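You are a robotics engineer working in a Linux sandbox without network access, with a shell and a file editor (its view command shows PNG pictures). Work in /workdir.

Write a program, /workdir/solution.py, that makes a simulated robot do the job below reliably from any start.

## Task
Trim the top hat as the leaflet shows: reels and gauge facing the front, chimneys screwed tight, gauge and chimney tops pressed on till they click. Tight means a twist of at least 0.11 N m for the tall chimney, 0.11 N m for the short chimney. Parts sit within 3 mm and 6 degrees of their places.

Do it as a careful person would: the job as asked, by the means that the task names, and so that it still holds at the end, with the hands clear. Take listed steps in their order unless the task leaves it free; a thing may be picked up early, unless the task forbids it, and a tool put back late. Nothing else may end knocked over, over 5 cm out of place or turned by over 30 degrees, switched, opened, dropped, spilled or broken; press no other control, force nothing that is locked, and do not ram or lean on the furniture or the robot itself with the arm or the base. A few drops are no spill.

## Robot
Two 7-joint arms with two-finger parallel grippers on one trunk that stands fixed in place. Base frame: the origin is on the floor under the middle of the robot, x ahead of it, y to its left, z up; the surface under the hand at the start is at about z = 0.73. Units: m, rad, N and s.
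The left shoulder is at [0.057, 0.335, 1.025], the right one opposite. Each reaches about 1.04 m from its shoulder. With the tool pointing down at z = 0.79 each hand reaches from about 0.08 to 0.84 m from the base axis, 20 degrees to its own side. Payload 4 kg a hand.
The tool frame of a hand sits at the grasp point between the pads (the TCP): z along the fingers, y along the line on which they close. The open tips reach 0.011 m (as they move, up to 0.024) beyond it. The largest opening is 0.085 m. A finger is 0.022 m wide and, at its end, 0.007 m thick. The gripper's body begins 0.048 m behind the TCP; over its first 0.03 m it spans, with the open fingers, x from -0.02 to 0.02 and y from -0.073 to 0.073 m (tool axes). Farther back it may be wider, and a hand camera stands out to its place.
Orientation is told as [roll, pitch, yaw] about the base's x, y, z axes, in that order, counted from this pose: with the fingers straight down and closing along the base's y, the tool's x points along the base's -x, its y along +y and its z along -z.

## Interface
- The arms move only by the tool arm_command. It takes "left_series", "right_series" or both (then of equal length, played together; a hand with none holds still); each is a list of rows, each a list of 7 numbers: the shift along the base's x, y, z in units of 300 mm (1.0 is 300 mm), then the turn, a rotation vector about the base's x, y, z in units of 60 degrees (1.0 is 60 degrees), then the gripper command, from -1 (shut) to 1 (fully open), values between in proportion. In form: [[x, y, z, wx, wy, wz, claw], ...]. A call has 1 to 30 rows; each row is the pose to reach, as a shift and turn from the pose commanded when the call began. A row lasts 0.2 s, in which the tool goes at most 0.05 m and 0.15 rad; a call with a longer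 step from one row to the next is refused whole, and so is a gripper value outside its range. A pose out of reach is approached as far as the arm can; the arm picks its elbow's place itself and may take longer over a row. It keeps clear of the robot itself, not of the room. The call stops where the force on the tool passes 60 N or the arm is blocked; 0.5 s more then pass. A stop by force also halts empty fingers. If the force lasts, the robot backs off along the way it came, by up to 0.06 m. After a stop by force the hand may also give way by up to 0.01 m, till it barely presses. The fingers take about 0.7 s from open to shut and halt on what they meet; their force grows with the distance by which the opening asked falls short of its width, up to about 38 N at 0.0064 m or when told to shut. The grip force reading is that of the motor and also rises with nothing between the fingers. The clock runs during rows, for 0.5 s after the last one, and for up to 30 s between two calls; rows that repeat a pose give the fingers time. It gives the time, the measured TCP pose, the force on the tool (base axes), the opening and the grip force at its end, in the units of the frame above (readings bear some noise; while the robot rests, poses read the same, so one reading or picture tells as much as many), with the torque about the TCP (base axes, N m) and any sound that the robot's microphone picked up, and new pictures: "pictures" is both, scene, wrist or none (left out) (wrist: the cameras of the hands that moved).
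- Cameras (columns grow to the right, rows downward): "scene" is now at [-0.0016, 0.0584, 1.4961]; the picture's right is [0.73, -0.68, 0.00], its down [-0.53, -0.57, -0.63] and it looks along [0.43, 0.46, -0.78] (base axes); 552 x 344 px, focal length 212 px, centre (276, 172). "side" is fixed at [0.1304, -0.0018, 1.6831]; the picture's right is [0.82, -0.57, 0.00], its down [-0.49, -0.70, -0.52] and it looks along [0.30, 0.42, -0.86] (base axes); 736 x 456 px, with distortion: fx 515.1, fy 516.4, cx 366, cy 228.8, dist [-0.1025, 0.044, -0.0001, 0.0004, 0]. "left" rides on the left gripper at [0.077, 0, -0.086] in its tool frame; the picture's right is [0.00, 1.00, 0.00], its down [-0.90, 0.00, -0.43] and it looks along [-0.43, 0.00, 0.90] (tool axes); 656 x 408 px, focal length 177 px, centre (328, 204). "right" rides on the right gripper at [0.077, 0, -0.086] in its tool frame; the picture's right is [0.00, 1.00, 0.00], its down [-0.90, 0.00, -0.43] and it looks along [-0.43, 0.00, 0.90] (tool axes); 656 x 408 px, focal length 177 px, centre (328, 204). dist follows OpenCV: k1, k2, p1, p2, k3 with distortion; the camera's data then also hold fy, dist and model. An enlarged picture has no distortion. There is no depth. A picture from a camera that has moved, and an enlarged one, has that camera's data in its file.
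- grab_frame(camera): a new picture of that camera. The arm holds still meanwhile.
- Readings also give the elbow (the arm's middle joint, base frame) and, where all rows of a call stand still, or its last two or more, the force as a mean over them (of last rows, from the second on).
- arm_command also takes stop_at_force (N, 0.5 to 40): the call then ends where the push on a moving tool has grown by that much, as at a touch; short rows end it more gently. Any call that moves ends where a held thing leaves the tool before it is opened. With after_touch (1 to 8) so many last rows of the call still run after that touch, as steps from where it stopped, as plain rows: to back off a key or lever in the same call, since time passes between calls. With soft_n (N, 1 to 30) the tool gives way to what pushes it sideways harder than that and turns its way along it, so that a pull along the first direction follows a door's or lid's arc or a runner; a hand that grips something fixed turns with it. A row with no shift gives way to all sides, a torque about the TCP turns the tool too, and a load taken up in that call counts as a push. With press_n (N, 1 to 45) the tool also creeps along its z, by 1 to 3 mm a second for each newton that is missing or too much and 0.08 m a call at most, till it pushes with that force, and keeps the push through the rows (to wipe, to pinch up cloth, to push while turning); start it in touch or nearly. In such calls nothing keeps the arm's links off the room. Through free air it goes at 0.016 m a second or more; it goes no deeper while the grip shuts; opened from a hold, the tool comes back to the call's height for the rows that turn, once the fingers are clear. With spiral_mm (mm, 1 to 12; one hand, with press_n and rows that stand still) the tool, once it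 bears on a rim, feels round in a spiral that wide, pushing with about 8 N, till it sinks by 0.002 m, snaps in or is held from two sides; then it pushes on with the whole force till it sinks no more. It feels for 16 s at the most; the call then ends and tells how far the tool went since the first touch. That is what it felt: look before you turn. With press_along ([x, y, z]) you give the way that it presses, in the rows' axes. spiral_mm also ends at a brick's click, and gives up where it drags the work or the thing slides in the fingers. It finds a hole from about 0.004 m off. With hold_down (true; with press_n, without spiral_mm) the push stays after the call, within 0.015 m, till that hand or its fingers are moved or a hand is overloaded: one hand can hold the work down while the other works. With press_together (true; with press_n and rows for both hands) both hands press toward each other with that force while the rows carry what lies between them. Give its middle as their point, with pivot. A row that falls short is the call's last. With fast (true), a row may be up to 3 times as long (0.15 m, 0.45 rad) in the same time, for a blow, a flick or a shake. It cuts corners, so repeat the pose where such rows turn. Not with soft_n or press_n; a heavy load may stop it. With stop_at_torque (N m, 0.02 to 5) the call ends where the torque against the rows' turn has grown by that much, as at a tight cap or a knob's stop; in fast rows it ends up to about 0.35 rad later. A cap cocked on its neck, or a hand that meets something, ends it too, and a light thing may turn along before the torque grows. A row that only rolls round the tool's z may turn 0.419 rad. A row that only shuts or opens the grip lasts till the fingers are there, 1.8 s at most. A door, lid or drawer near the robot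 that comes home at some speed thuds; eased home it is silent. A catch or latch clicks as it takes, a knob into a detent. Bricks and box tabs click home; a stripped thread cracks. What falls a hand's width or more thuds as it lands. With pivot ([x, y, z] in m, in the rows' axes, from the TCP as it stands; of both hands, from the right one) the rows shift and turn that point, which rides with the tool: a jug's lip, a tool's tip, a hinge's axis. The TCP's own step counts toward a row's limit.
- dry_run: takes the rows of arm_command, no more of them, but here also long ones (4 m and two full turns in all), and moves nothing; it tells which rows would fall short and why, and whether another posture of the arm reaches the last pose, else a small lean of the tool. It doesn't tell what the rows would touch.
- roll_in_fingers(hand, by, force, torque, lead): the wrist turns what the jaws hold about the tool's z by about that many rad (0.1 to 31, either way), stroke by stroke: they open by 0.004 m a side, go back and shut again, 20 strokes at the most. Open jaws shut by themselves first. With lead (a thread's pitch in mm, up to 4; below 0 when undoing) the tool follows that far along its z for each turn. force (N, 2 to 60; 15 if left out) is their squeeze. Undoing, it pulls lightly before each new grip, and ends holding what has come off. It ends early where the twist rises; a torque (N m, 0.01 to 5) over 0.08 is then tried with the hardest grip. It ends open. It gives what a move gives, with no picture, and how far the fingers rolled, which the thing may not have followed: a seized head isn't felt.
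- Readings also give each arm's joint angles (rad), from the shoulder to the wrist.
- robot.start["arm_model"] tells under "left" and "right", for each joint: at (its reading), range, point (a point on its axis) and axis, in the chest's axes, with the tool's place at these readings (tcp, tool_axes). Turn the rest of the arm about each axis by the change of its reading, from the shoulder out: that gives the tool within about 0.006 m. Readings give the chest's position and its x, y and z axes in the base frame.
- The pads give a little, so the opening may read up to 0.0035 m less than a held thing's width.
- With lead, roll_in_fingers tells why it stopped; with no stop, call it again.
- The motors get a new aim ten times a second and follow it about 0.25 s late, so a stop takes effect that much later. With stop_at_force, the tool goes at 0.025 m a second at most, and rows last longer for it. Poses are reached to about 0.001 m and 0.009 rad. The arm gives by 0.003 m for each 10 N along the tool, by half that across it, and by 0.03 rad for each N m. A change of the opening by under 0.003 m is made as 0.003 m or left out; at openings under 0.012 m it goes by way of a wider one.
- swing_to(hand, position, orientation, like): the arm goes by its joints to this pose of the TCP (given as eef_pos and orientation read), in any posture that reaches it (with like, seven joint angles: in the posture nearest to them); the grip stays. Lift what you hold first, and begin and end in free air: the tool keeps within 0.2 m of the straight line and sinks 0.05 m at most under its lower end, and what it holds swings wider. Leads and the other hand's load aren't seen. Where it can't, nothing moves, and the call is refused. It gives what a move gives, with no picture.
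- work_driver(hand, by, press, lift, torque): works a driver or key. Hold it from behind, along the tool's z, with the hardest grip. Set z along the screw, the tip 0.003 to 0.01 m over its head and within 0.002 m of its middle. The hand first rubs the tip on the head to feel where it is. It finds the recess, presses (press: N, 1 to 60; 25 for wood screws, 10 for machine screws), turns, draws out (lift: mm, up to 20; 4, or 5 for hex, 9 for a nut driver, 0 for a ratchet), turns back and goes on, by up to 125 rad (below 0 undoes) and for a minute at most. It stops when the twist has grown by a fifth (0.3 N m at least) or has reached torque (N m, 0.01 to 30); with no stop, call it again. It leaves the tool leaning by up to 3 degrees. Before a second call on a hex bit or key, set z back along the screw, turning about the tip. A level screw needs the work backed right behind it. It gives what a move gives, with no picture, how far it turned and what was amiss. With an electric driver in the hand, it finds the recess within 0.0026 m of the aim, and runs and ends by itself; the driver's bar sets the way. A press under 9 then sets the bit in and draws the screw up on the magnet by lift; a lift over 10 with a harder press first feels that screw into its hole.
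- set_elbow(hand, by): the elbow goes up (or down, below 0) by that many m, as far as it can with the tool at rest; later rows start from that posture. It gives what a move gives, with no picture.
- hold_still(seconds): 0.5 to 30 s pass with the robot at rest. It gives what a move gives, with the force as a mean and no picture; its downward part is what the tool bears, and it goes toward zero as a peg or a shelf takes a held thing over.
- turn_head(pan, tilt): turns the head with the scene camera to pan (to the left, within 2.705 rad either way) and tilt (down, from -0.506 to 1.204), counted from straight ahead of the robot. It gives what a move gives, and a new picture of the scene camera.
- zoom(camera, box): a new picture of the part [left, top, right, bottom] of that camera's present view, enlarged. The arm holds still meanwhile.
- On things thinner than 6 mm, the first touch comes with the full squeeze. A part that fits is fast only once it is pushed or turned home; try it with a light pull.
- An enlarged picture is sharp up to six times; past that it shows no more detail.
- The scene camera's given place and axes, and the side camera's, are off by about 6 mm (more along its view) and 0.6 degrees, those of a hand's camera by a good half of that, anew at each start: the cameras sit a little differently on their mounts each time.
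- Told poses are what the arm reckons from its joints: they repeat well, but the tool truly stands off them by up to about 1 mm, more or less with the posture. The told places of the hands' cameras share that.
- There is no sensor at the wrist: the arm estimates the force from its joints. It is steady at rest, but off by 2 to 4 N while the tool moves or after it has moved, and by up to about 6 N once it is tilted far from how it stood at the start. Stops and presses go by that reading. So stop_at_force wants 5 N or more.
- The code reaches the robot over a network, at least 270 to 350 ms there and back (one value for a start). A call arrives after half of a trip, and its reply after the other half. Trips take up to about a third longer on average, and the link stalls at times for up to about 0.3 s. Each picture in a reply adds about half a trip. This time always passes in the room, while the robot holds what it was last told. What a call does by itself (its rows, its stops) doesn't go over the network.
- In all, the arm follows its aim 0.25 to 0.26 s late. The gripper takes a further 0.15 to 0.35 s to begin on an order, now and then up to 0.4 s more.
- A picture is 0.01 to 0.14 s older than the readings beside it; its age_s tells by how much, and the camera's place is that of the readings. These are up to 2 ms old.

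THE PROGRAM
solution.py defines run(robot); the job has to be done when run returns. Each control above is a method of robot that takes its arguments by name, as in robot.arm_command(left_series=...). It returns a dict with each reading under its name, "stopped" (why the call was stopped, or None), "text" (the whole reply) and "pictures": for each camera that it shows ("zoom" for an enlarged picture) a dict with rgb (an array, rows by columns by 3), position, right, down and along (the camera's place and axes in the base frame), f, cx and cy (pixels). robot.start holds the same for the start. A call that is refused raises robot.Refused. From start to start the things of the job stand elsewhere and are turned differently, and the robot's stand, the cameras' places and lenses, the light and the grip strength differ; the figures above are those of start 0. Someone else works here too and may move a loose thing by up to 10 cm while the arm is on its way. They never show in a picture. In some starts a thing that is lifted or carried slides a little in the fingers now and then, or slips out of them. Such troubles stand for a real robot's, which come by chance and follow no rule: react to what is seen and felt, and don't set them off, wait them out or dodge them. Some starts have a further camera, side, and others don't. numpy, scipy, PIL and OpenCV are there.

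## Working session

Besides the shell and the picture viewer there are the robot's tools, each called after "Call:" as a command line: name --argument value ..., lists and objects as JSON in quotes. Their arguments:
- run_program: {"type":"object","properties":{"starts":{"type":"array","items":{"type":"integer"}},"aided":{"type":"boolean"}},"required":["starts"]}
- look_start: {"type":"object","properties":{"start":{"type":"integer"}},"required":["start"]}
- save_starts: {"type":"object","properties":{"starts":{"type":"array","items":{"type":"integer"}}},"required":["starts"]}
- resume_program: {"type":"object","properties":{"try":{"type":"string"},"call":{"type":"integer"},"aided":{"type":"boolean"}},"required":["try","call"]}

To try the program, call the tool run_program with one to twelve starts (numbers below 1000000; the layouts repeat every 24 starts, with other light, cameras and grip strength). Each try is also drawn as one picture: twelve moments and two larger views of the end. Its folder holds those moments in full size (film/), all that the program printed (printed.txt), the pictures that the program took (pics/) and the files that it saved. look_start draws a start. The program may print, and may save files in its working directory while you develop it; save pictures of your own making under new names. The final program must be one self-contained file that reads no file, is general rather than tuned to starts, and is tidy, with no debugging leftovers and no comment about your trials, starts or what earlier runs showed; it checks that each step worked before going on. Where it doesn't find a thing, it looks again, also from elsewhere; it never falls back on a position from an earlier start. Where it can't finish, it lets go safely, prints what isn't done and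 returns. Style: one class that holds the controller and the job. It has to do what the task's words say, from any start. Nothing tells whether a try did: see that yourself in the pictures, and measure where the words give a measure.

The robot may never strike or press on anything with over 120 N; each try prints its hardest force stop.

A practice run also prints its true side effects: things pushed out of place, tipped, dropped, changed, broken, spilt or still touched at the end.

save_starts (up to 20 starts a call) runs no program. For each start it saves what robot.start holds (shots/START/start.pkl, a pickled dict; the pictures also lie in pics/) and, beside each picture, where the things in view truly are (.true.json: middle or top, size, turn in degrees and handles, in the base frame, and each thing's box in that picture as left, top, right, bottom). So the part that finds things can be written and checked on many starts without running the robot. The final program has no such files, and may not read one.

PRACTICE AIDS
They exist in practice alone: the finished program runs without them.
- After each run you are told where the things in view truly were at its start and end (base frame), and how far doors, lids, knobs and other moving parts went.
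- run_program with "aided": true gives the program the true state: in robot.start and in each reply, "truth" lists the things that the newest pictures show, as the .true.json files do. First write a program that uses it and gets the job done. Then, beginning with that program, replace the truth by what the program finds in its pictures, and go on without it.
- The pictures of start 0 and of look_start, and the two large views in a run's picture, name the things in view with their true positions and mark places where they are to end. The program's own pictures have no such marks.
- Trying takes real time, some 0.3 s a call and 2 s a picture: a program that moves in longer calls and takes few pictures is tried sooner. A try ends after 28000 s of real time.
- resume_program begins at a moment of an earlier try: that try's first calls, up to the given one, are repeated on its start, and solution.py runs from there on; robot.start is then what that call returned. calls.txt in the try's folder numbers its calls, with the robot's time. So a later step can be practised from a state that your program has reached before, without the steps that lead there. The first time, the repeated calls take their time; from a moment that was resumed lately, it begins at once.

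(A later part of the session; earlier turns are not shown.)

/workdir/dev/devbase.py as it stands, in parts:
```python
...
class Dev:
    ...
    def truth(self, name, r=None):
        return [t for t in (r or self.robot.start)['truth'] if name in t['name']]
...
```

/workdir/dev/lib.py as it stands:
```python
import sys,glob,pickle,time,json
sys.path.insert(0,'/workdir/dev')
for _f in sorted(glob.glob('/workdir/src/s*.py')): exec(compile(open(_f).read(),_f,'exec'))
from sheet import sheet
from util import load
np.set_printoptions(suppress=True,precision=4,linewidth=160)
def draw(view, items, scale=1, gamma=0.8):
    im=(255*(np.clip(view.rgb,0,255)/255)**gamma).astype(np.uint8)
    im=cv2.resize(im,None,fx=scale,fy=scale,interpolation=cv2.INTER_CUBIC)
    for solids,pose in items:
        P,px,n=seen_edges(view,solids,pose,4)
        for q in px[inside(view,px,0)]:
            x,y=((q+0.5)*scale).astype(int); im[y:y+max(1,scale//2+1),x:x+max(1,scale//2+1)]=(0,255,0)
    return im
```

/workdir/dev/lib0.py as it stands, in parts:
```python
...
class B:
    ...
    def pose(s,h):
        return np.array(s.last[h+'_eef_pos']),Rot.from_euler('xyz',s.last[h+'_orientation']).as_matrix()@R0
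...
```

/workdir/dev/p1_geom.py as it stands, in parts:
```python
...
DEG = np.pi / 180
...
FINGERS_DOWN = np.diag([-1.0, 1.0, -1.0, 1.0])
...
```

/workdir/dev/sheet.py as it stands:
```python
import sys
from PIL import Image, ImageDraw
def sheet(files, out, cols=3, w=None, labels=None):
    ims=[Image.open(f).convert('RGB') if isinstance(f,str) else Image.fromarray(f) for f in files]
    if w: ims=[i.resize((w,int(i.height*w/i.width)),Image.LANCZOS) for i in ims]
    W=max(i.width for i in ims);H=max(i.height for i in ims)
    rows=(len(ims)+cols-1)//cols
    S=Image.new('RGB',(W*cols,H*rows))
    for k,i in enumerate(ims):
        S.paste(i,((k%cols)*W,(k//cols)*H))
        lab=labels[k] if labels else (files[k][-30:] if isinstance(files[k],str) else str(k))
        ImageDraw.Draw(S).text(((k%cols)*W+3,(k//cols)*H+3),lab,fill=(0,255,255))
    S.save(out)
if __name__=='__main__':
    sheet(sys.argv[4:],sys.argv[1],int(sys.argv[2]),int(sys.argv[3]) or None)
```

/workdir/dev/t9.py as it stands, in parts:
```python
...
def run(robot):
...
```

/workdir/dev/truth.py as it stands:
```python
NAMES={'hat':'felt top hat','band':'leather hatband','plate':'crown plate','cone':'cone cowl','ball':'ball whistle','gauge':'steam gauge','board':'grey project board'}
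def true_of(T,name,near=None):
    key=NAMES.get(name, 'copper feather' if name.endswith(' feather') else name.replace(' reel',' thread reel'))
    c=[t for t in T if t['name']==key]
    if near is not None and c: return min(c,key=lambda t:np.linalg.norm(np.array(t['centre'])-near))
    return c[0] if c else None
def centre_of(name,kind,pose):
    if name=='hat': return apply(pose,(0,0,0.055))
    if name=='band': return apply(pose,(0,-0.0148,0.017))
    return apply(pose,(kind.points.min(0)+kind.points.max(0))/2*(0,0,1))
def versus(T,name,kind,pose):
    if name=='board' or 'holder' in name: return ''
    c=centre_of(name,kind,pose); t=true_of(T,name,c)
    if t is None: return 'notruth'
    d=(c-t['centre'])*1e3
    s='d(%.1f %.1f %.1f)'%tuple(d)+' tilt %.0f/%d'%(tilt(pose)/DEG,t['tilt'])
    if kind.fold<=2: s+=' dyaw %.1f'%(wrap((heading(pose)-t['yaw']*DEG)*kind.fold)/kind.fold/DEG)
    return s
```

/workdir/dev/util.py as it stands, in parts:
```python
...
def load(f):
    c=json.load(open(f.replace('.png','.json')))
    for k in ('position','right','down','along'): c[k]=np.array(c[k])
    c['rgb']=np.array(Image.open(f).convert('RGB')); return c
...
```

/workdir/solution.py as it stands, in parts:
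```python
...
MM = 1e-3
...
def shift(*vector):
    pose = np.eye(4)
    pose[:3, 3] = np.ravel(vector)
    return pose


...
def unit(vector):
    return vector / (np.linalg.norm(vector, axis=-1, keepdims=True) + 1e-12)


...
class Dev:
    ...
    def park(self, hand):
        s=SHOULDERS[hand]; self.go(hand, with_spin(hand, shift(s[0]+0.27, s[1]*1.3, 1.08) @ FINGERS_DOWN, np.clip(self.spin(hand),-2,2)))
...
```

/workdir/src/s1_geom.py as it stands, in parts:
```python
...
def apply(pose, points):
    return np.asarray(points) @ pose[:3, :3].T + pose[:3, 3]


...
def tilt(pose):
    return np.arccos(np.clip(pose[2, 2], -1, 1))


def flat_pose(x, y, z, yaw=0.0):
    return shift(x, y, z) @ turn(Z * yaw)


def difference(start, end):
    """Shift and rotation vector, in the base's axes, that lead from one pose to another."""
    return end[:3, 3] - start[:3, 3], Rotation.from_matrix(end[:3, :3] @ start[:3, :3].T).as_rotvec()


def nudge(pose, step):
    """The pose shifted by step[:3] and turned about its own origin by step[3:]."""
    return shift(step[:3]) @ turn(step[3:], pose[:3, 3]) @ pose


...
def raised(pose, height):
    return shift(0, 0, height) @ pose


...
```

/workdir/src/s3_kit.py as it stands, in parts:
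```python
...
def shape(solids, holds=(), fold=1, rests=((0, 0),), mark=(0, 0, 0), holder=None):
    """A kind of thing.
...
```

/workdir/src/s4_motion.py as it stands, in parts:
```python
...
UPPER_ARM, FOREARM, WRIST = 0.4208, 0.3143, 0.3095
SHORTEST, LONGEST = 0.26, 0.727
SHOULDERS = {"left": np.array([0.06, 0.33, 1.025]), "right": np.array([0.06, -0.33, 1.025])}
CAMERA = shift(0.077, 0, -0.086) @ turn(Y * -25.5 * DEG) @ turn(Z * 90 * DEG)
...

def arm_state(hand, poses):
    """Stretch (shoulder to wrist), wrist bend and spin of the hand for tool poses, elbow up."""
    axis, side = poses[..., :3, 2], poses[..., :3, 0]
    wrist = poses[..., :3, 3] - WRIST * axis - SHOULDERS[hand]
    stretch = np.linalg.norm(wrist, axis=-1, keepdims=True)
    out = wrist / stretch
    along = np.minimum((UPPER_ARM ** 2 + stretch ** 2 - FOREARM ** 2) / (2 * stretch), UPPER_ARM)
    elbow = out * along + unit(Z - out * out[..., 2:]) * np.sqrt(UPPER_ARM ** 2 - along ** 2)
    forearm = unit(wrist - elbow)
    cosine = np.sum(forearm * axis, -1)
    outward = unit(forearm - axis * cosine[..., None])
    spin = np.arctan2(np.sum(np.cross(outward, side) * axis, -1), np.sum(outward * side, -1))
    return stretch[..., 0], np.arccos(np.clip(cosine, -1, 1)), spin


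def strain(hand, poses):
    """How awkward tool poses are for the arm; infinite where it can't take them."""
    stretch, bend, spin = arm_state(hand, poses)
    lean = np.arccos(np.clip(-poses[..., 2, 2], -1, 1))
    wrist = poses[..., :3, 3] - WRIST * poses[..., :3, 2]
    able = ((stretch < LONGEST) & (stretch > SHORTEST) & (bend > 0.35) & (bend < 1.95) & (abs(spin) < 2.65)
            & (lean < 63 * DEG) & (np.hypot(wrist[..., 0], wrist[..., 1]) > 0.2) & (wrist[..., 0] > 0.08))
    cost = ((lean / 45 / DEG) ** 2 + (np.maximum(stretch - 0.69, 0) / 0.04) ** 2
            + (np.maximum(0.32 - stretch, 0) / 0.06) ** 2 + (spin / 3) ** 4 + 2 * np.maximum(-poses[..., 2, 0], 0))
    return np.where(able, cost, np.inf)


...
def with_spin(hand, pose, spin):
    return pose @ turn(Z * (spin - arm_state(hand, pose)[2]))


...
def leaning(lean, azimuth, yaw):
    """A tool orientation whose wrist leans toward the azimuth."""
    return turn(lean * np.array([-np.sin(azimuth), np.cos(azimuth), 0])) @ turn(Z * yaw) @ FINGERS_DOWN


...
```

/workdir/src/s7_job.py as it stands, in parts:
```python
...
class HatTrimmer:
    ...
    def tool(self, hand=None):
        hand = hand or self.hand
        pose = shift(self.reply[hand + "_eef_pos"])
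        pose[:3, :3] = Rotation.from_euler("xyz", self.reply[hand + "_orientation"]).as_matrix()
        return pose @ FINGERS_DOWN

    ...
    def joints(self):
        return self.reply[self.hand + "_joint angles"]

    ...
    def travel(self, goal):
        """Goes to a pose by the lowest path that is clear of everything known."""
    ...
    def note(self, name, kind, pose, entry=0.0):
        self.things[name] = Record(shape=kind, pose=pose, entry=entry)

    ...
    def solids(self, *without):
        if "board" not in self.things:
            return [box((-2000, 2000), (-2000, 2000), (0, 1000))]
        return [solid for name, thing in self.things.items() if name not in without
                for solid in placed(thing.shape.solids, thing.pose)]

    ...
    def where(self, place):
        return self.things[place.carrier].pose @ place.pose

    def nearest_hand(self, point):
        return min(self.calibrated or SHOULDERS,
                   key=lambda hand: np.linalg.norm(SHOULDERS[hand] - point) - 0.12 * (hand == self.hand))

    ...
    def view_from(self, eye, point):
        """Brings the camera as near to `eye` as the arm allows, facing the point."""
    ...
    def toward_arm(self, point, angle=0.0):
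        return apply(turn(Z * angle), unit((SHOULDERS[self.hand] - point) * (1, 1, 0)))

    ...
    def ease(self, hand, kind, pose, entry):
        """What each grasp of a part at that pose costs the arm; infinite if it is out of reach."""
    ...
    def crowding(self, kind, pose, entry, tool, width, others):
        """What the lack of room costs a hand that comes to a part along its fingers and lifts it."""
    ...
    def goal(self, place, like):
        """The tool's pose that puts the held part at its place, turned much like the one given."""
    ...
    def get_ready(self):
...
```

View /workdir/dev/a.png

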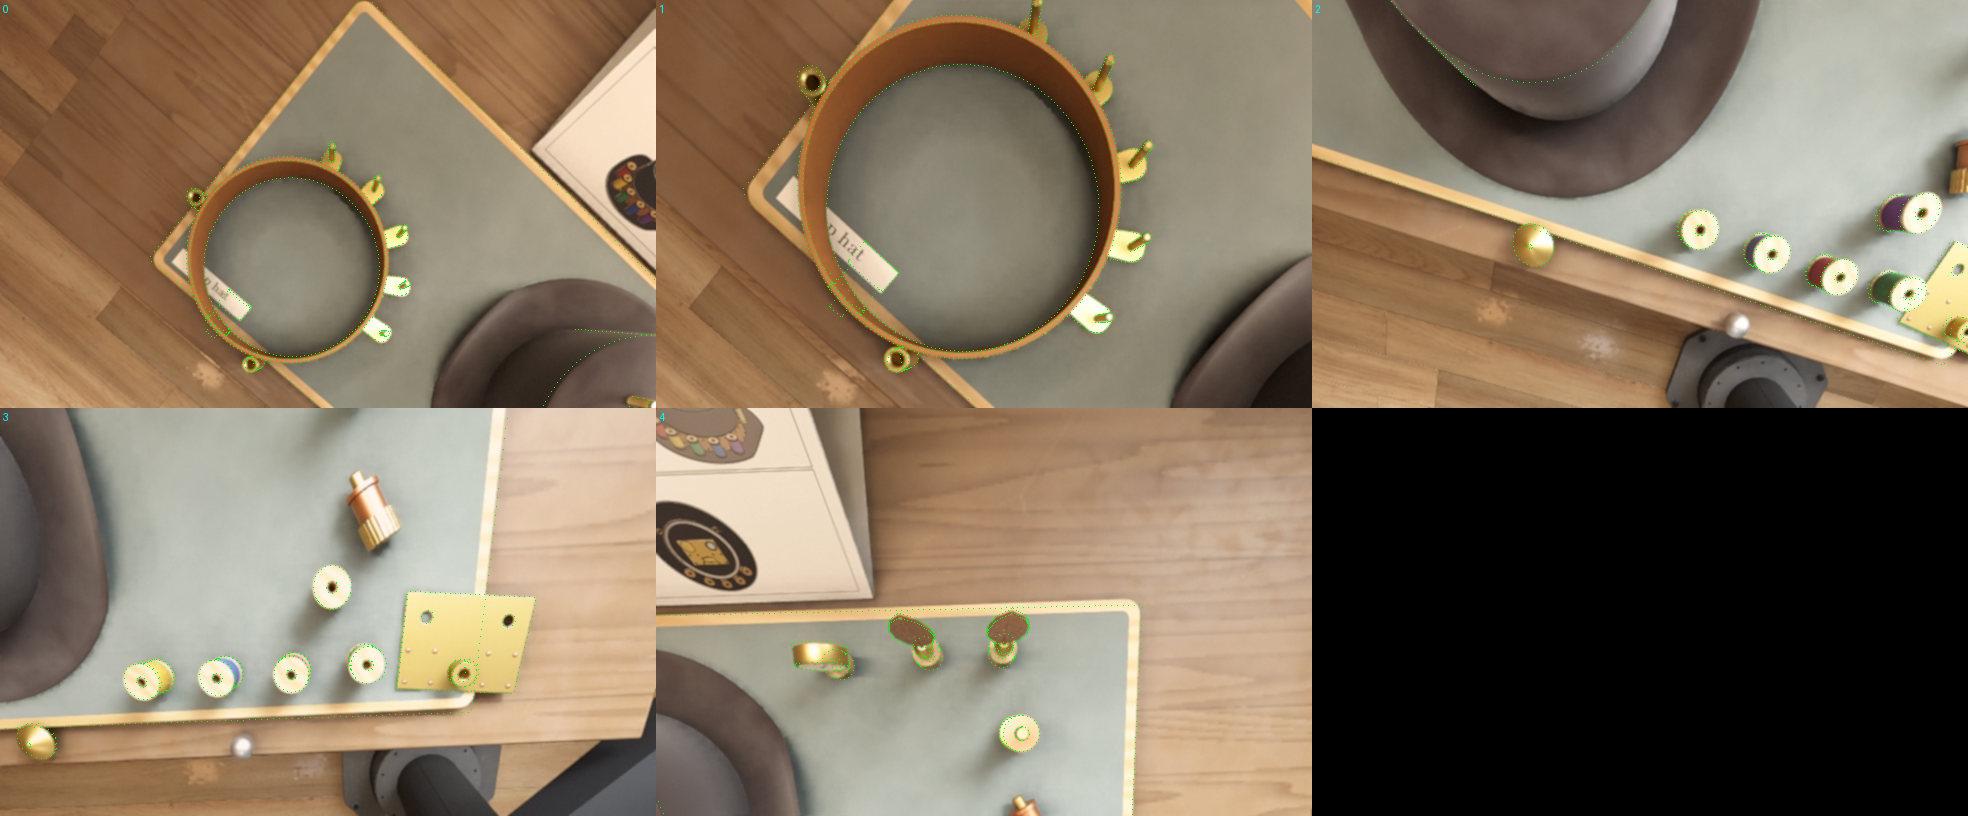

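```bash
cd /workdir; cat > dev/mock.py <<'E'
exec(open('/workdir/dev/lib.py').read()); exec(open('/workdir/dev/truth.py').read())
class R:
    class Refused(Exception): pass
def from_truth(t,kind,name):
    c=np.array(t['centre'])
    if t['tilt']<15:
        p=flat_pose(*c[:2],t['foot_top_z'][0] if t['tilt']<1 else 0.739,t['yaw']*DEG)
        return p@at(0,14.8) if name=='band' else p
    rest=min(kind.rests,key=lambda r:abs(tilt(r)/DEG-t['tilt']))
    return flat_pose(*c[:2],0.73 if c[2]<0.745 and name=='cone' else 0.739,t['yaw']*DEG+YAW)@rest
class Mock(HatTrimmer):
    def __init__(s,n):
        r=R(); r.start=pickle.load(open(f'shots/{n}/start.pkl','rb')); super().__init__(r); s.reply=dict(r.start); s.clock=0; s.pics=0; s.log=[]
        s.T=[]
        for f in glob.glob(f'shots/{n}/pics/*.true.json'):
            T=json.load(open(f)); T=T if isinstance(T,list) else T['things']
            s.T+=[t for t in T if not any(t['centre']==o['centre'] for o in s.T)]
        s.want=0
    def call(s,name,**a):
        if name=='arm_command':
            rows=np.array(a[s.hand+'_series']); T0=s.tool(); prev=T0
            for r in rows:
                T=nudge(T0,np.r_[r[:3]*0.3,r[3:6]*60*DEG]); d,w=difference(prev,T); prev=T
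                assert np.linalg.norm(d)<0.05 and np.linalg.norm(w)<0.15,(d,w)
                st=arm_state(s.hand,T)
                if st[0]>0.733 or st[0]<0.24 or st[1]>2.1 or abs(st[2])>2.95: s.log.append('!reach%s'%np.round(st,3))
            s.clock+=0.2*len(rows)+0.85
            s.reply[s.hand+'_eef_pos']=T[:3,3]; s.reply[s.hand+'_orientation']=Rotation.from_matrix((T@FINGERS_DOWN)[:3,:3]).as_euler('xyz')
            s.reply[s.hand+'_gripper_width']=s.opening[s.hand] or s.want
            j=[0]*7; j[6]=arm_state(s.hand,T)[2]*(1 if s.hand=='left' else -1); s.reply[s.hand+'_joint angles']=j; s.reply['text']='click'
        return s.reply
    def picture(s,*a): s.pics+=1; return Record()
    def locate(s,*a,**k): return True
    def look_in_hand(s): s.pics+=1
    def take_hold(s,name,hand,grasp,width): s.want=width; return super().take_hold(name,hand,grasp,width)
    def hat_turn(s,axis): s.pics+=1; return 10*DEG if list(s.turns.values())[-1]>3.1 else 0
    def check(s,name):
        s.on_hat.append(name); s.pics+=1
        if LEAFLET[name].joint=='screw': s.turns[name]=0.; s.things[name].pose=raised(s.things[name].pose,PITCH*THREAD_TURNS)
    def find_hat(s):
        t=true_of(s.T,'hat'); H=flat_pose(*t['centre'][:2],BOARD_TOP,t['yaw']*DEG); top=apply(H,0.09*Z)
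        s.use(s.nearest_hand(top)); s.view_from(top+0.12*s.toward_arm(top)+0.3*Z,top)
        s.note('hat',HAT,H); s.note('board',BOARD,H)
    def calibrate(s):
        global fit_edges; fit_edges=lambda v,*a,**k:(np.zeros(12),1.0); super().calibrate()
    def identify(s,views,spots):
        if len(spots)==3: return
        F=[t for t in s.T if 'feather' in t['name']]
        for name,p in LEAFLET.items():
            t=F.pop() if 'feather' in name else true_of(s.T,name)
            s.note(name,p.shape,from_truth(t,p.shape,name))
            if p.shape.holder and t['tilt']<5:
                s.things[name].entry=HOLDERS[p.shape.holder].solids[0].z[1]; s.note(p.shape.holder+' %d'%len(s.things),HOLDERS[p.shape.holder],s.things[name].pose)
    def plan(s,name):
        t0=time.time(); m=super().plan(name); lean=lambda T:np.arccos(-T[2,2])/DEG; P=s.things[name].pose@m.grasp
        s.log.append('%s:%s %.0f/%.0f%s%s%s'%(name[:3]+name[-1],m.hand[0],lean(P),lean(m.goal),'v'*bool(min(P[2,0],m.goal[2,0])<-0.1),'' if m.place is LEAFLET[name] else '(stop)',' %.0fs'%(time.time()-t0) if time.time()-t0>1.5 else '')); return m
    def strokes(s,name):
        t0=time.time(); r=super().strokes(name); s.log.append('screw:%s %.0f sw%.0f %.0fs'%(r[0][0],np.arccos(-r[1][2,2])/DEG,r[3]/DEG,time.time()-t0)); return r
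YAW=0
if __name__=='__main__':
  for n in map(int,sys.argv[1:]):
    m=Mock(n); t0=time.time()
    try: m.run()
    except Trouble as e: m.log.append('FAIL '+str(e))
    print(n,'cpu %.0f sim %.0f pics %d'%(time.time()-t0,m.clock,m.pics),', '.join(m.log),flush=True)
E
export OMP_NUM_THREADS=1; (timeout 550 python dev/mock.py 0 6 2>&1 | uniq -c | cut -c1-900) & (timeout 550 python dev/mock.py 4 8 2>&1 | uniq -c| cut -c1-900); wait
```

```text
      1 /workdir/dev/mock.py:55: RuntimeWarning: invalid value encountered in arccos
      1   t0=time.time(); m=super().plan(name); lean=lambda T:np.arccos(-T[2,2])/DEG; P=s.things[name].pose@m.grasp
     10 trying again: no way to bring the left feather to its place
      1 4 cpu 14 sim 562 pics 80 band:l 40/40, redl:l 30/30, yell:l nan/0, grel:l nan/0, blul:l nan/0, purl:l 0/0, plae:l 10/10, shoy:l 15/15, screw:l 30 sw105 0s, taly:l 30/30, screw:l 30 sw90 0s, cone:l 30/30, ball:l 15/15, gaue:l 30/30, rigr:r 20/20, FAIL no way to bring the left feather to its place
     10 trying again: no way to bring the left feather to its place
      1 8 cpu 18 sim 586 pics 84 band:l 20/20(stop), band:l 10/10, redl:l 15/15, yell:l nan/0, grel:l 0/0, blul:l 0/0, purl:l 0/0, plae:l 10/10, shoy:l 1/1(stop), shoy:l 31/60v, screw:l 15 sw105 0s, taly:l 15/15, screw:l 30 sw105 0s, cone:l 15/15, ball:l 15/15, gaue:l 30/30, rigr:r 10/10, FAIL no way to bring the left feather to its place
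     10 trying again: no way to bring the blue reel to its place
      1 0 cpu 23 sim 130 pics 27 band:l 0/0, redl:l 15/15v, yell:l 15/15v, grel:l 30/30v, FAIL no way to bring the blue reel to its place
      1 /workdir/dev/mock.py:55: RuntimeWarning: invalid value encountered in arccos
      1   t0=time.time(); m=super().plan(name); lean=lambda T:np.arccos(-T[2,2])/DEG; P=s.things[name].pose@m.grasp
     10 trying again: no way to bring the blue reel to its place
      1 6 cpu 25 sim 132 pics 27 band:l nan/0, redl:l 15/15, yell:l 15/15v, grel:l 30/30v, FAIL no way to bring the blue reel to its place
```

```bash
cd /workdir; cat > dev/m1.py <<'E'
__name__='x'
exec(open('/workdir/dev/mock.py').read())
m=Mock(6); m.get_ready()
for n in list(LEAFLET)[:4]: m.things[n].pose=m.where(LEAFLET[n])
name='blue reel'; k=REEL; P=m.where(LEAFLET[name]); others=m.solids(name)
for pose in (m.things[name].pose,P):
    c=m.ease('left',k,pose,0.0255); print(np.round(c[:7],1)[1])
    print([round(m.crowding(k,pose,0.0255,pose@k.grasps[1,t],k.widths[1],others),1) for t in range(24)])
    print(np.round(arm_state('left',pose@k.grasps[1,::3]),2))
E
OMP_NUM_THREADS=1 python dev/m1.py 2>&1 | sed 's/np.float64//g' | cut -c1-400
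```

```text
[inf inf inf inf inf inf inf inf inf inf inf inf inf inf inf inf inf inf inf inf inf inf inf inf]
[(0.3), (0.3), (0.3), (0.3), (0.3), (0.3), (0.3), (0.3), (0.3), (0.3), (0.3), (0.3), (0.3), (0.3), (0.3), (0.3), (0.3), (0.3), (0.3), (0.3), (0.3), (0.3), (0.3), (0.3)]
[[ 0.27  0.27  0.27  0.27  0.27  0.27  0.27  0.27]
 [ 0.16  0.16  0.16  0.16  0.16  0.16  0.16  0.16]
 [-1.72 -2.51  2.99  2.21  1.42  0.64 -0.15 -0.94]]
[inf inf inf inf inf inf inf inf inf inf inf inf inf inf inf inf inf inf inf inf inf inf inf inf]
[0.0, (0.1), inf, inf, inf, inf, inf, inf, inf, inf, inf, (0.1), 0.0, (0.1), inf, inf, inf, inf, inf, inf, inf, inf, inf, (0.1)]
[[ 0.32  0.32  0.32  0.32  0.32  0.32  0.32  0.32]
 [ 0.29  0.29  0.29  0.29  0.29  0.29  0.29  0.29]
 [-0.06 -0.84 -1.63 -2.41  3.08  2.3   1.51  0.73]]
```

```bash
cd /workdir; python - <<'E'
p='/workdir/src/s4_motion.py'; s=open(p).read()
a=s.index('def arm_state('); b=s.index('def strain(')
s=s[:a]+'''def elbow_circle(hand, poses):
    """The wrist, and the middle and the upward and outward radii of the circle on which the elbow can lie."""
    wrist = poses[..., :3, 3] - WRIST * poses[..., :3, 2] - SHOULDERS[hand]
    stretch = np.linalg.norm(wrist, axis=-1, keepdims=True)
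    out = wrist / stretch
    along = np.minimum((UPPER_ARM ** 2 + stretch ** 2 - FOREARM ** 2) / (2 * stretch), UPPER_ARM)
    up = unit(Z - out * out[..., 2:]) * np.sqrt(UPPER_ARM ** 2 - along ** 2)
    return wrist, out * along, up, np.cross(up, out) * np.sign(SHOULDERS[hand][1])


def arm_state(hand, poses):
    """Stretch (shoulder to wrist), wrist bend and spin of the hand for tool poses, with the elbow swung out."""
    axis, side = poses[..., :3, 2], poses[..., :3, 0]
    wrist, middle, up, aside = elbow_circle(hand, poses)
    forearm = unit(wrist - middle - up * np.cos(SWIVEL) - aside * np.sin(SWIVEL))
    cosine = np.sum(forearm * axis, -1)
    outward = unit(forearm - axis * cosine[..., None])
    spin = np.arctan2(np.sum(np.cross(outward, side) * axis, -1), np.sum(outward * side, -1))
    return np.linalg.norm(wrist, axis=-1), np.arccos(np.clip(cosine, -1, 1)), spin


'''+s[b:]
s=s.replace("SHORTEST, LONGEST = 0.26, 0.727\n","SHORTEST, LONGEST, SWIVEL = 0.26, 0.727, 45 * DEG\n")
open(p,'w').write(s)
E
cat > dev/x1.py <<'E'
def run(robot):
    b=HatTrimmer(robot); H=flat_pose(0.45,0.5,BOARD_TOP,-90*DEG); b.note('hat',HAT,H); b.note('board',BOARD,H)
    print([(j['range']) for j in robot.start['arm_model']['left']['joints']] if 'joints' in robot.start['arm_model']['left'] else robot.start['arm_model']['left'])
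    def rep(tag):
        w,m,u,a=elbow_circle(b.hand,b.tool()); e=np.array(b.reply[b.hand+'_elbow'])-SHOULDERS[b.hand]-m
        print(tag,'t',b.reply['time'],'psi %.0f'%(np.arctan2(e@a,e@u)/DEG),np.round(b.joints(),2),np.round(arm_state(b.hand,b.tool()),2),b.reply['stopped'],b.reply[b.hand+'_eef_pos'])
    real=b.call
    b.call=lambda name,**k: None if name=='set_elbow' else real(name,**k)
    for h in ('right','left'):
        b.hand=h; rep(h); b.park(); rep('park'); r=real('set_elbow',hand=h,by=-0.05); rep('elbow'); print(r['text'][-200:].split('\n')[-1])
    for p,spin,lean,az in [((150,-125,90),0,0,0),((330,-120,90),0,0,0),((0,-114,170),0,0,0),((0,-114,170),2,0,0),((0,-114,170),-2,0,0),((34,16,170),-2,0,0),((34,16,170),2,0,0),((300,120,200),0,0,0),((-300,0,100),0,0,0),((100,-150,100),1,30,0),((100,-150,100),1,20,90),((100,-150,100),1,20,-90),((0,-114,170),0,0,0)]:
        T=with_spin('left',shift(apply(H,np.array(p)*MM))@leaning(lean*DEG,az*DEG,0),spin)
        try: b.travel(T)
        except Trouble as e: print(e)
        rep(str((p,spin,lean,az)))
E
cat src/s*.py dev/x1.py > solution.py
```

```text
(no output)
```

Call:
run_program --starts '[6]'

```text
start 6: the program ran to its end; ended at 69 s after 19 calls; force stops 0; side effects: none; picture: runs/018_start6/film.png
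truly, at the start (base frame, m): felt top hat middle [0.45, 0.5, 0.794], turned -90.0 degrees; leather hatband middle [0.431, 0.821, 0.756], turned -156.0 degrees; red thread reel middle [0.325, 0.23, 0.757], turned -90.0 degrees; yellow thread reel middle [0.325, 0.35, 0.757], turned -90.0 degrees; green thread reel middle [0.33, 0.17, 0.757], turned -90.0 degrees; blue thread reel middle [0.325, 0.29, 0.757], turned -90.0 degrees; purple thread reel middle [0.385, 0.195, 0.757], turned -90.0 degrees; copper feather middle [0.575, 0.245, 0.8], turned -90.0 degrees; copper feather middle [0.575, 0.185, 0.8], turned -90.0 degrees; crown plate middle [0.476, 0.275, 0.748], turned -90.0 degrees; tall chimney middle [0.51, 0.175, 0.773], turned -90.0 degrees; cone cowl middle [0.265, 0.148, 0.744], turned -86.0 degrees; short chimney middle [0.445, 0.175, 0.762], turned -90.0 degrees; ball whistle middle [0.261, 0.235, 0.743], turned 4.0 degrees; steam gauge middle [0.57, 0.32, 0.769], turned -90.0 degrees; grey project board middle [0.45, 0.5, 0.746], turned -90.0 degrees
truly, at the end (base frame, m): felt top hat middle [0.45, 0.5, 0.794], turned -90.0 degrees; leather hatband middle [0.431, 0.821, 0.756], turned -156.0 degrees; red thread reel middle [0.325, 0.23, 0.757], turned -90.0 degrees; yellow thread reel middle [0.325, 0.35, 0.757], turned -90.0 degrees; green thread reel middle [0.33, 0.17, 0.757], turned -90.0 degrees; blue thread reel middle [0.325, 0.29, 0.757], turned -90.0 degrees; purple thread reel middle [0.385, 0.195, 0.757], turned -90.0 degrees; copper feather middle [0.575, 0.245, 0.8], turned -90.0 degrees; copper feather middle [0.575, 0.185, 0.8], turned -90.0 degrees; crown plate middle [0.476, 0.275, 0.748], turned -90.0 degrees; tall chimney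 middle [0.51, 0.175, 0.773], turned -90.0 degrees; cone cowl middle [0.265, 0.148, 0.744], turned -86.0 degrees; short chimney middle [0.445, 0.175, 0.762], turned -90.0 degrees; ball whistle middle [0.261, 0.235, 0.743], turned 4.0 degrees; steam gauge middle [0.57, 0.32, 0.769], turned -90.0 degrees; grey project board middle [0.45, 0.5, 0.746], turned -90.0 degrees
0003, 1.0, -0.0006], [-0.0003, -0.0006, -1.0]]}
right t 0.0 psi 1 [0.84 0.42 0.   1.43 0.   1.29 2.3 ] [ 0.56  1.48 -1.74] None [0.3753, 0.0247, 1.0122]
park t 3.9 psi 4 [ 0.05 -0.06  0.61  1.72  0.03  1.48  2.12] [ 0.49  1.62 -1.51] None [0.3094, -0.4953, 1.1052]
elbow t 7.1 psi 44 [ 1.18 -0.48  1.18  1.73  0.44  1.61  1.54] [ 0.49  1.62 -1.51] None [0.3096, -0.4951, 1.1053]
head pan, tilt: [0.646, 0.984]
left t 7.1 psi -14 [-0.04  0.27  0.72  1.35 -0.18  1.58 -2.39] [ 0.58  1.71 -3.11] None [0.4124, 0.5513, 1.1213]
park t 10.7 psi 3 [-0.04 -0.05  0.52  1.71  0.03  1.48 -0.88] [ 0.49  1.63 -1.5 ] None [0.3096, 0.4945, 1.1047]
elbow t 14.2 psi 47 [ 1.22 -0.52  1.17  1.73  0.47  1.63 -1.51] [ 0.49  1.62 -1.5 ] None [0.3097, 0.4951, 1.1047]
head pan, tilt: [0.646, 0.984]
((150, -125, 90), 0, 0, 0) t 19.2 psi 81 [ 2.12 -1.2   1.4   2.41  1.19  1.41 -0.3 ] [0.29 0.88 0.  ] None [0.3246, 0.3495, 0.8288]
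((330, -120, 90), 0, 0, 0) t 21.2 psi 76 [ 2.76 -1.18  1.49  2.27  1.22  1.39 -0.26] [ 0.33  0.93 -0.  ] None [0.3307, 0.1704, 0.8295]
((0, -114, 170), 0, 0, 0) t 24.3 psi 81 [ 1.63 -1.12  1.26  2.13  1.03  1.56 -0.38] [0.38 1.1  0.01] None [0.3354, 0.5008, 0.9091]
((0, -114, 170), 2, 0, 0) t 28.5 psi 95 [ 1.71 -1.28  1.13  2.12  1.08  1.76  1.51] [0.38 1.1  2.01] None [0.3364, 0.4997, 0.909]
((0, -114, 170), -2, 0, 0) t 36.5 psi 27 [ 1.62 -0.45  1.94  2.12  0.53  0.92 -1.68] [ 0.38  1.11 -1.99] None [0.3361, 0.4999, 0.9096]
((34, 16, 170), -2, 0, 0) t 38.3 psi 34 [ 2.1  -0.64  2.09  1.81  0.64  1.07 -1.84] [ 0.47  1.2  -2.01] None [0.4662, 0.4657, 0.9088]
((34, 16, 170), 2, 0, 0) t 46.3 psi 88 [ 2.03 -1.24  1.32  1.8   1.19  1.72  1.64] [0.47 1.2  2.  ] None [0.466, 0.4662, 0.9089]
((300, 120, 200), 0, 0, 0) t 50.1 psi 61 [ 2.74 -0.98  1.77  1.4   0.96  1.51 -0.13] [0.57 1.37 0.  ] None [0.5697, 0.1993, 0.939]
((-300, 0, 100), 0, 0, 0) t 54.5 psi 61 [ 1.78 -1.18  1.95  1.15  1.05  1.42 -0.09] [0.62 1.3  0.01] None [0.4497, 0.8003, 0.8384]
((100, -150, 100), 1, 30, 0) t 59.4 psi 73 [ 2.14 -1.23  1.66  2.02  0.87  1.65  0.68] [0.41 1.36 1.01] None [0.3002, 0.4, 0.839]
((100, -150, 100), 1, 20, 90) t 61.6 psi 82 [ 1.59 -1.26  1.42  2.33  0.99  1.22  0.47] [0.32 0.77 1.  ] None [0.3007, 0.4004, 0.8398]
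((100, -150, 100), 1, 20, -90) t 64.8 psi 67 [ 2.32 -1.03  1.54  2.49  1.18  1.52  0.83] [0.26 1.19 0.99] None [0.2999, 0.3995, 0.8391]
((0, -114, 170), 0, 0, 0) t 69.2 psi 60 [ 1.56 -0.85  1.49  2.13  0.91  1.27 -0.16] [0.38 1.1  0.  ] None [0.3356, 0.5006, 0.9081]
```

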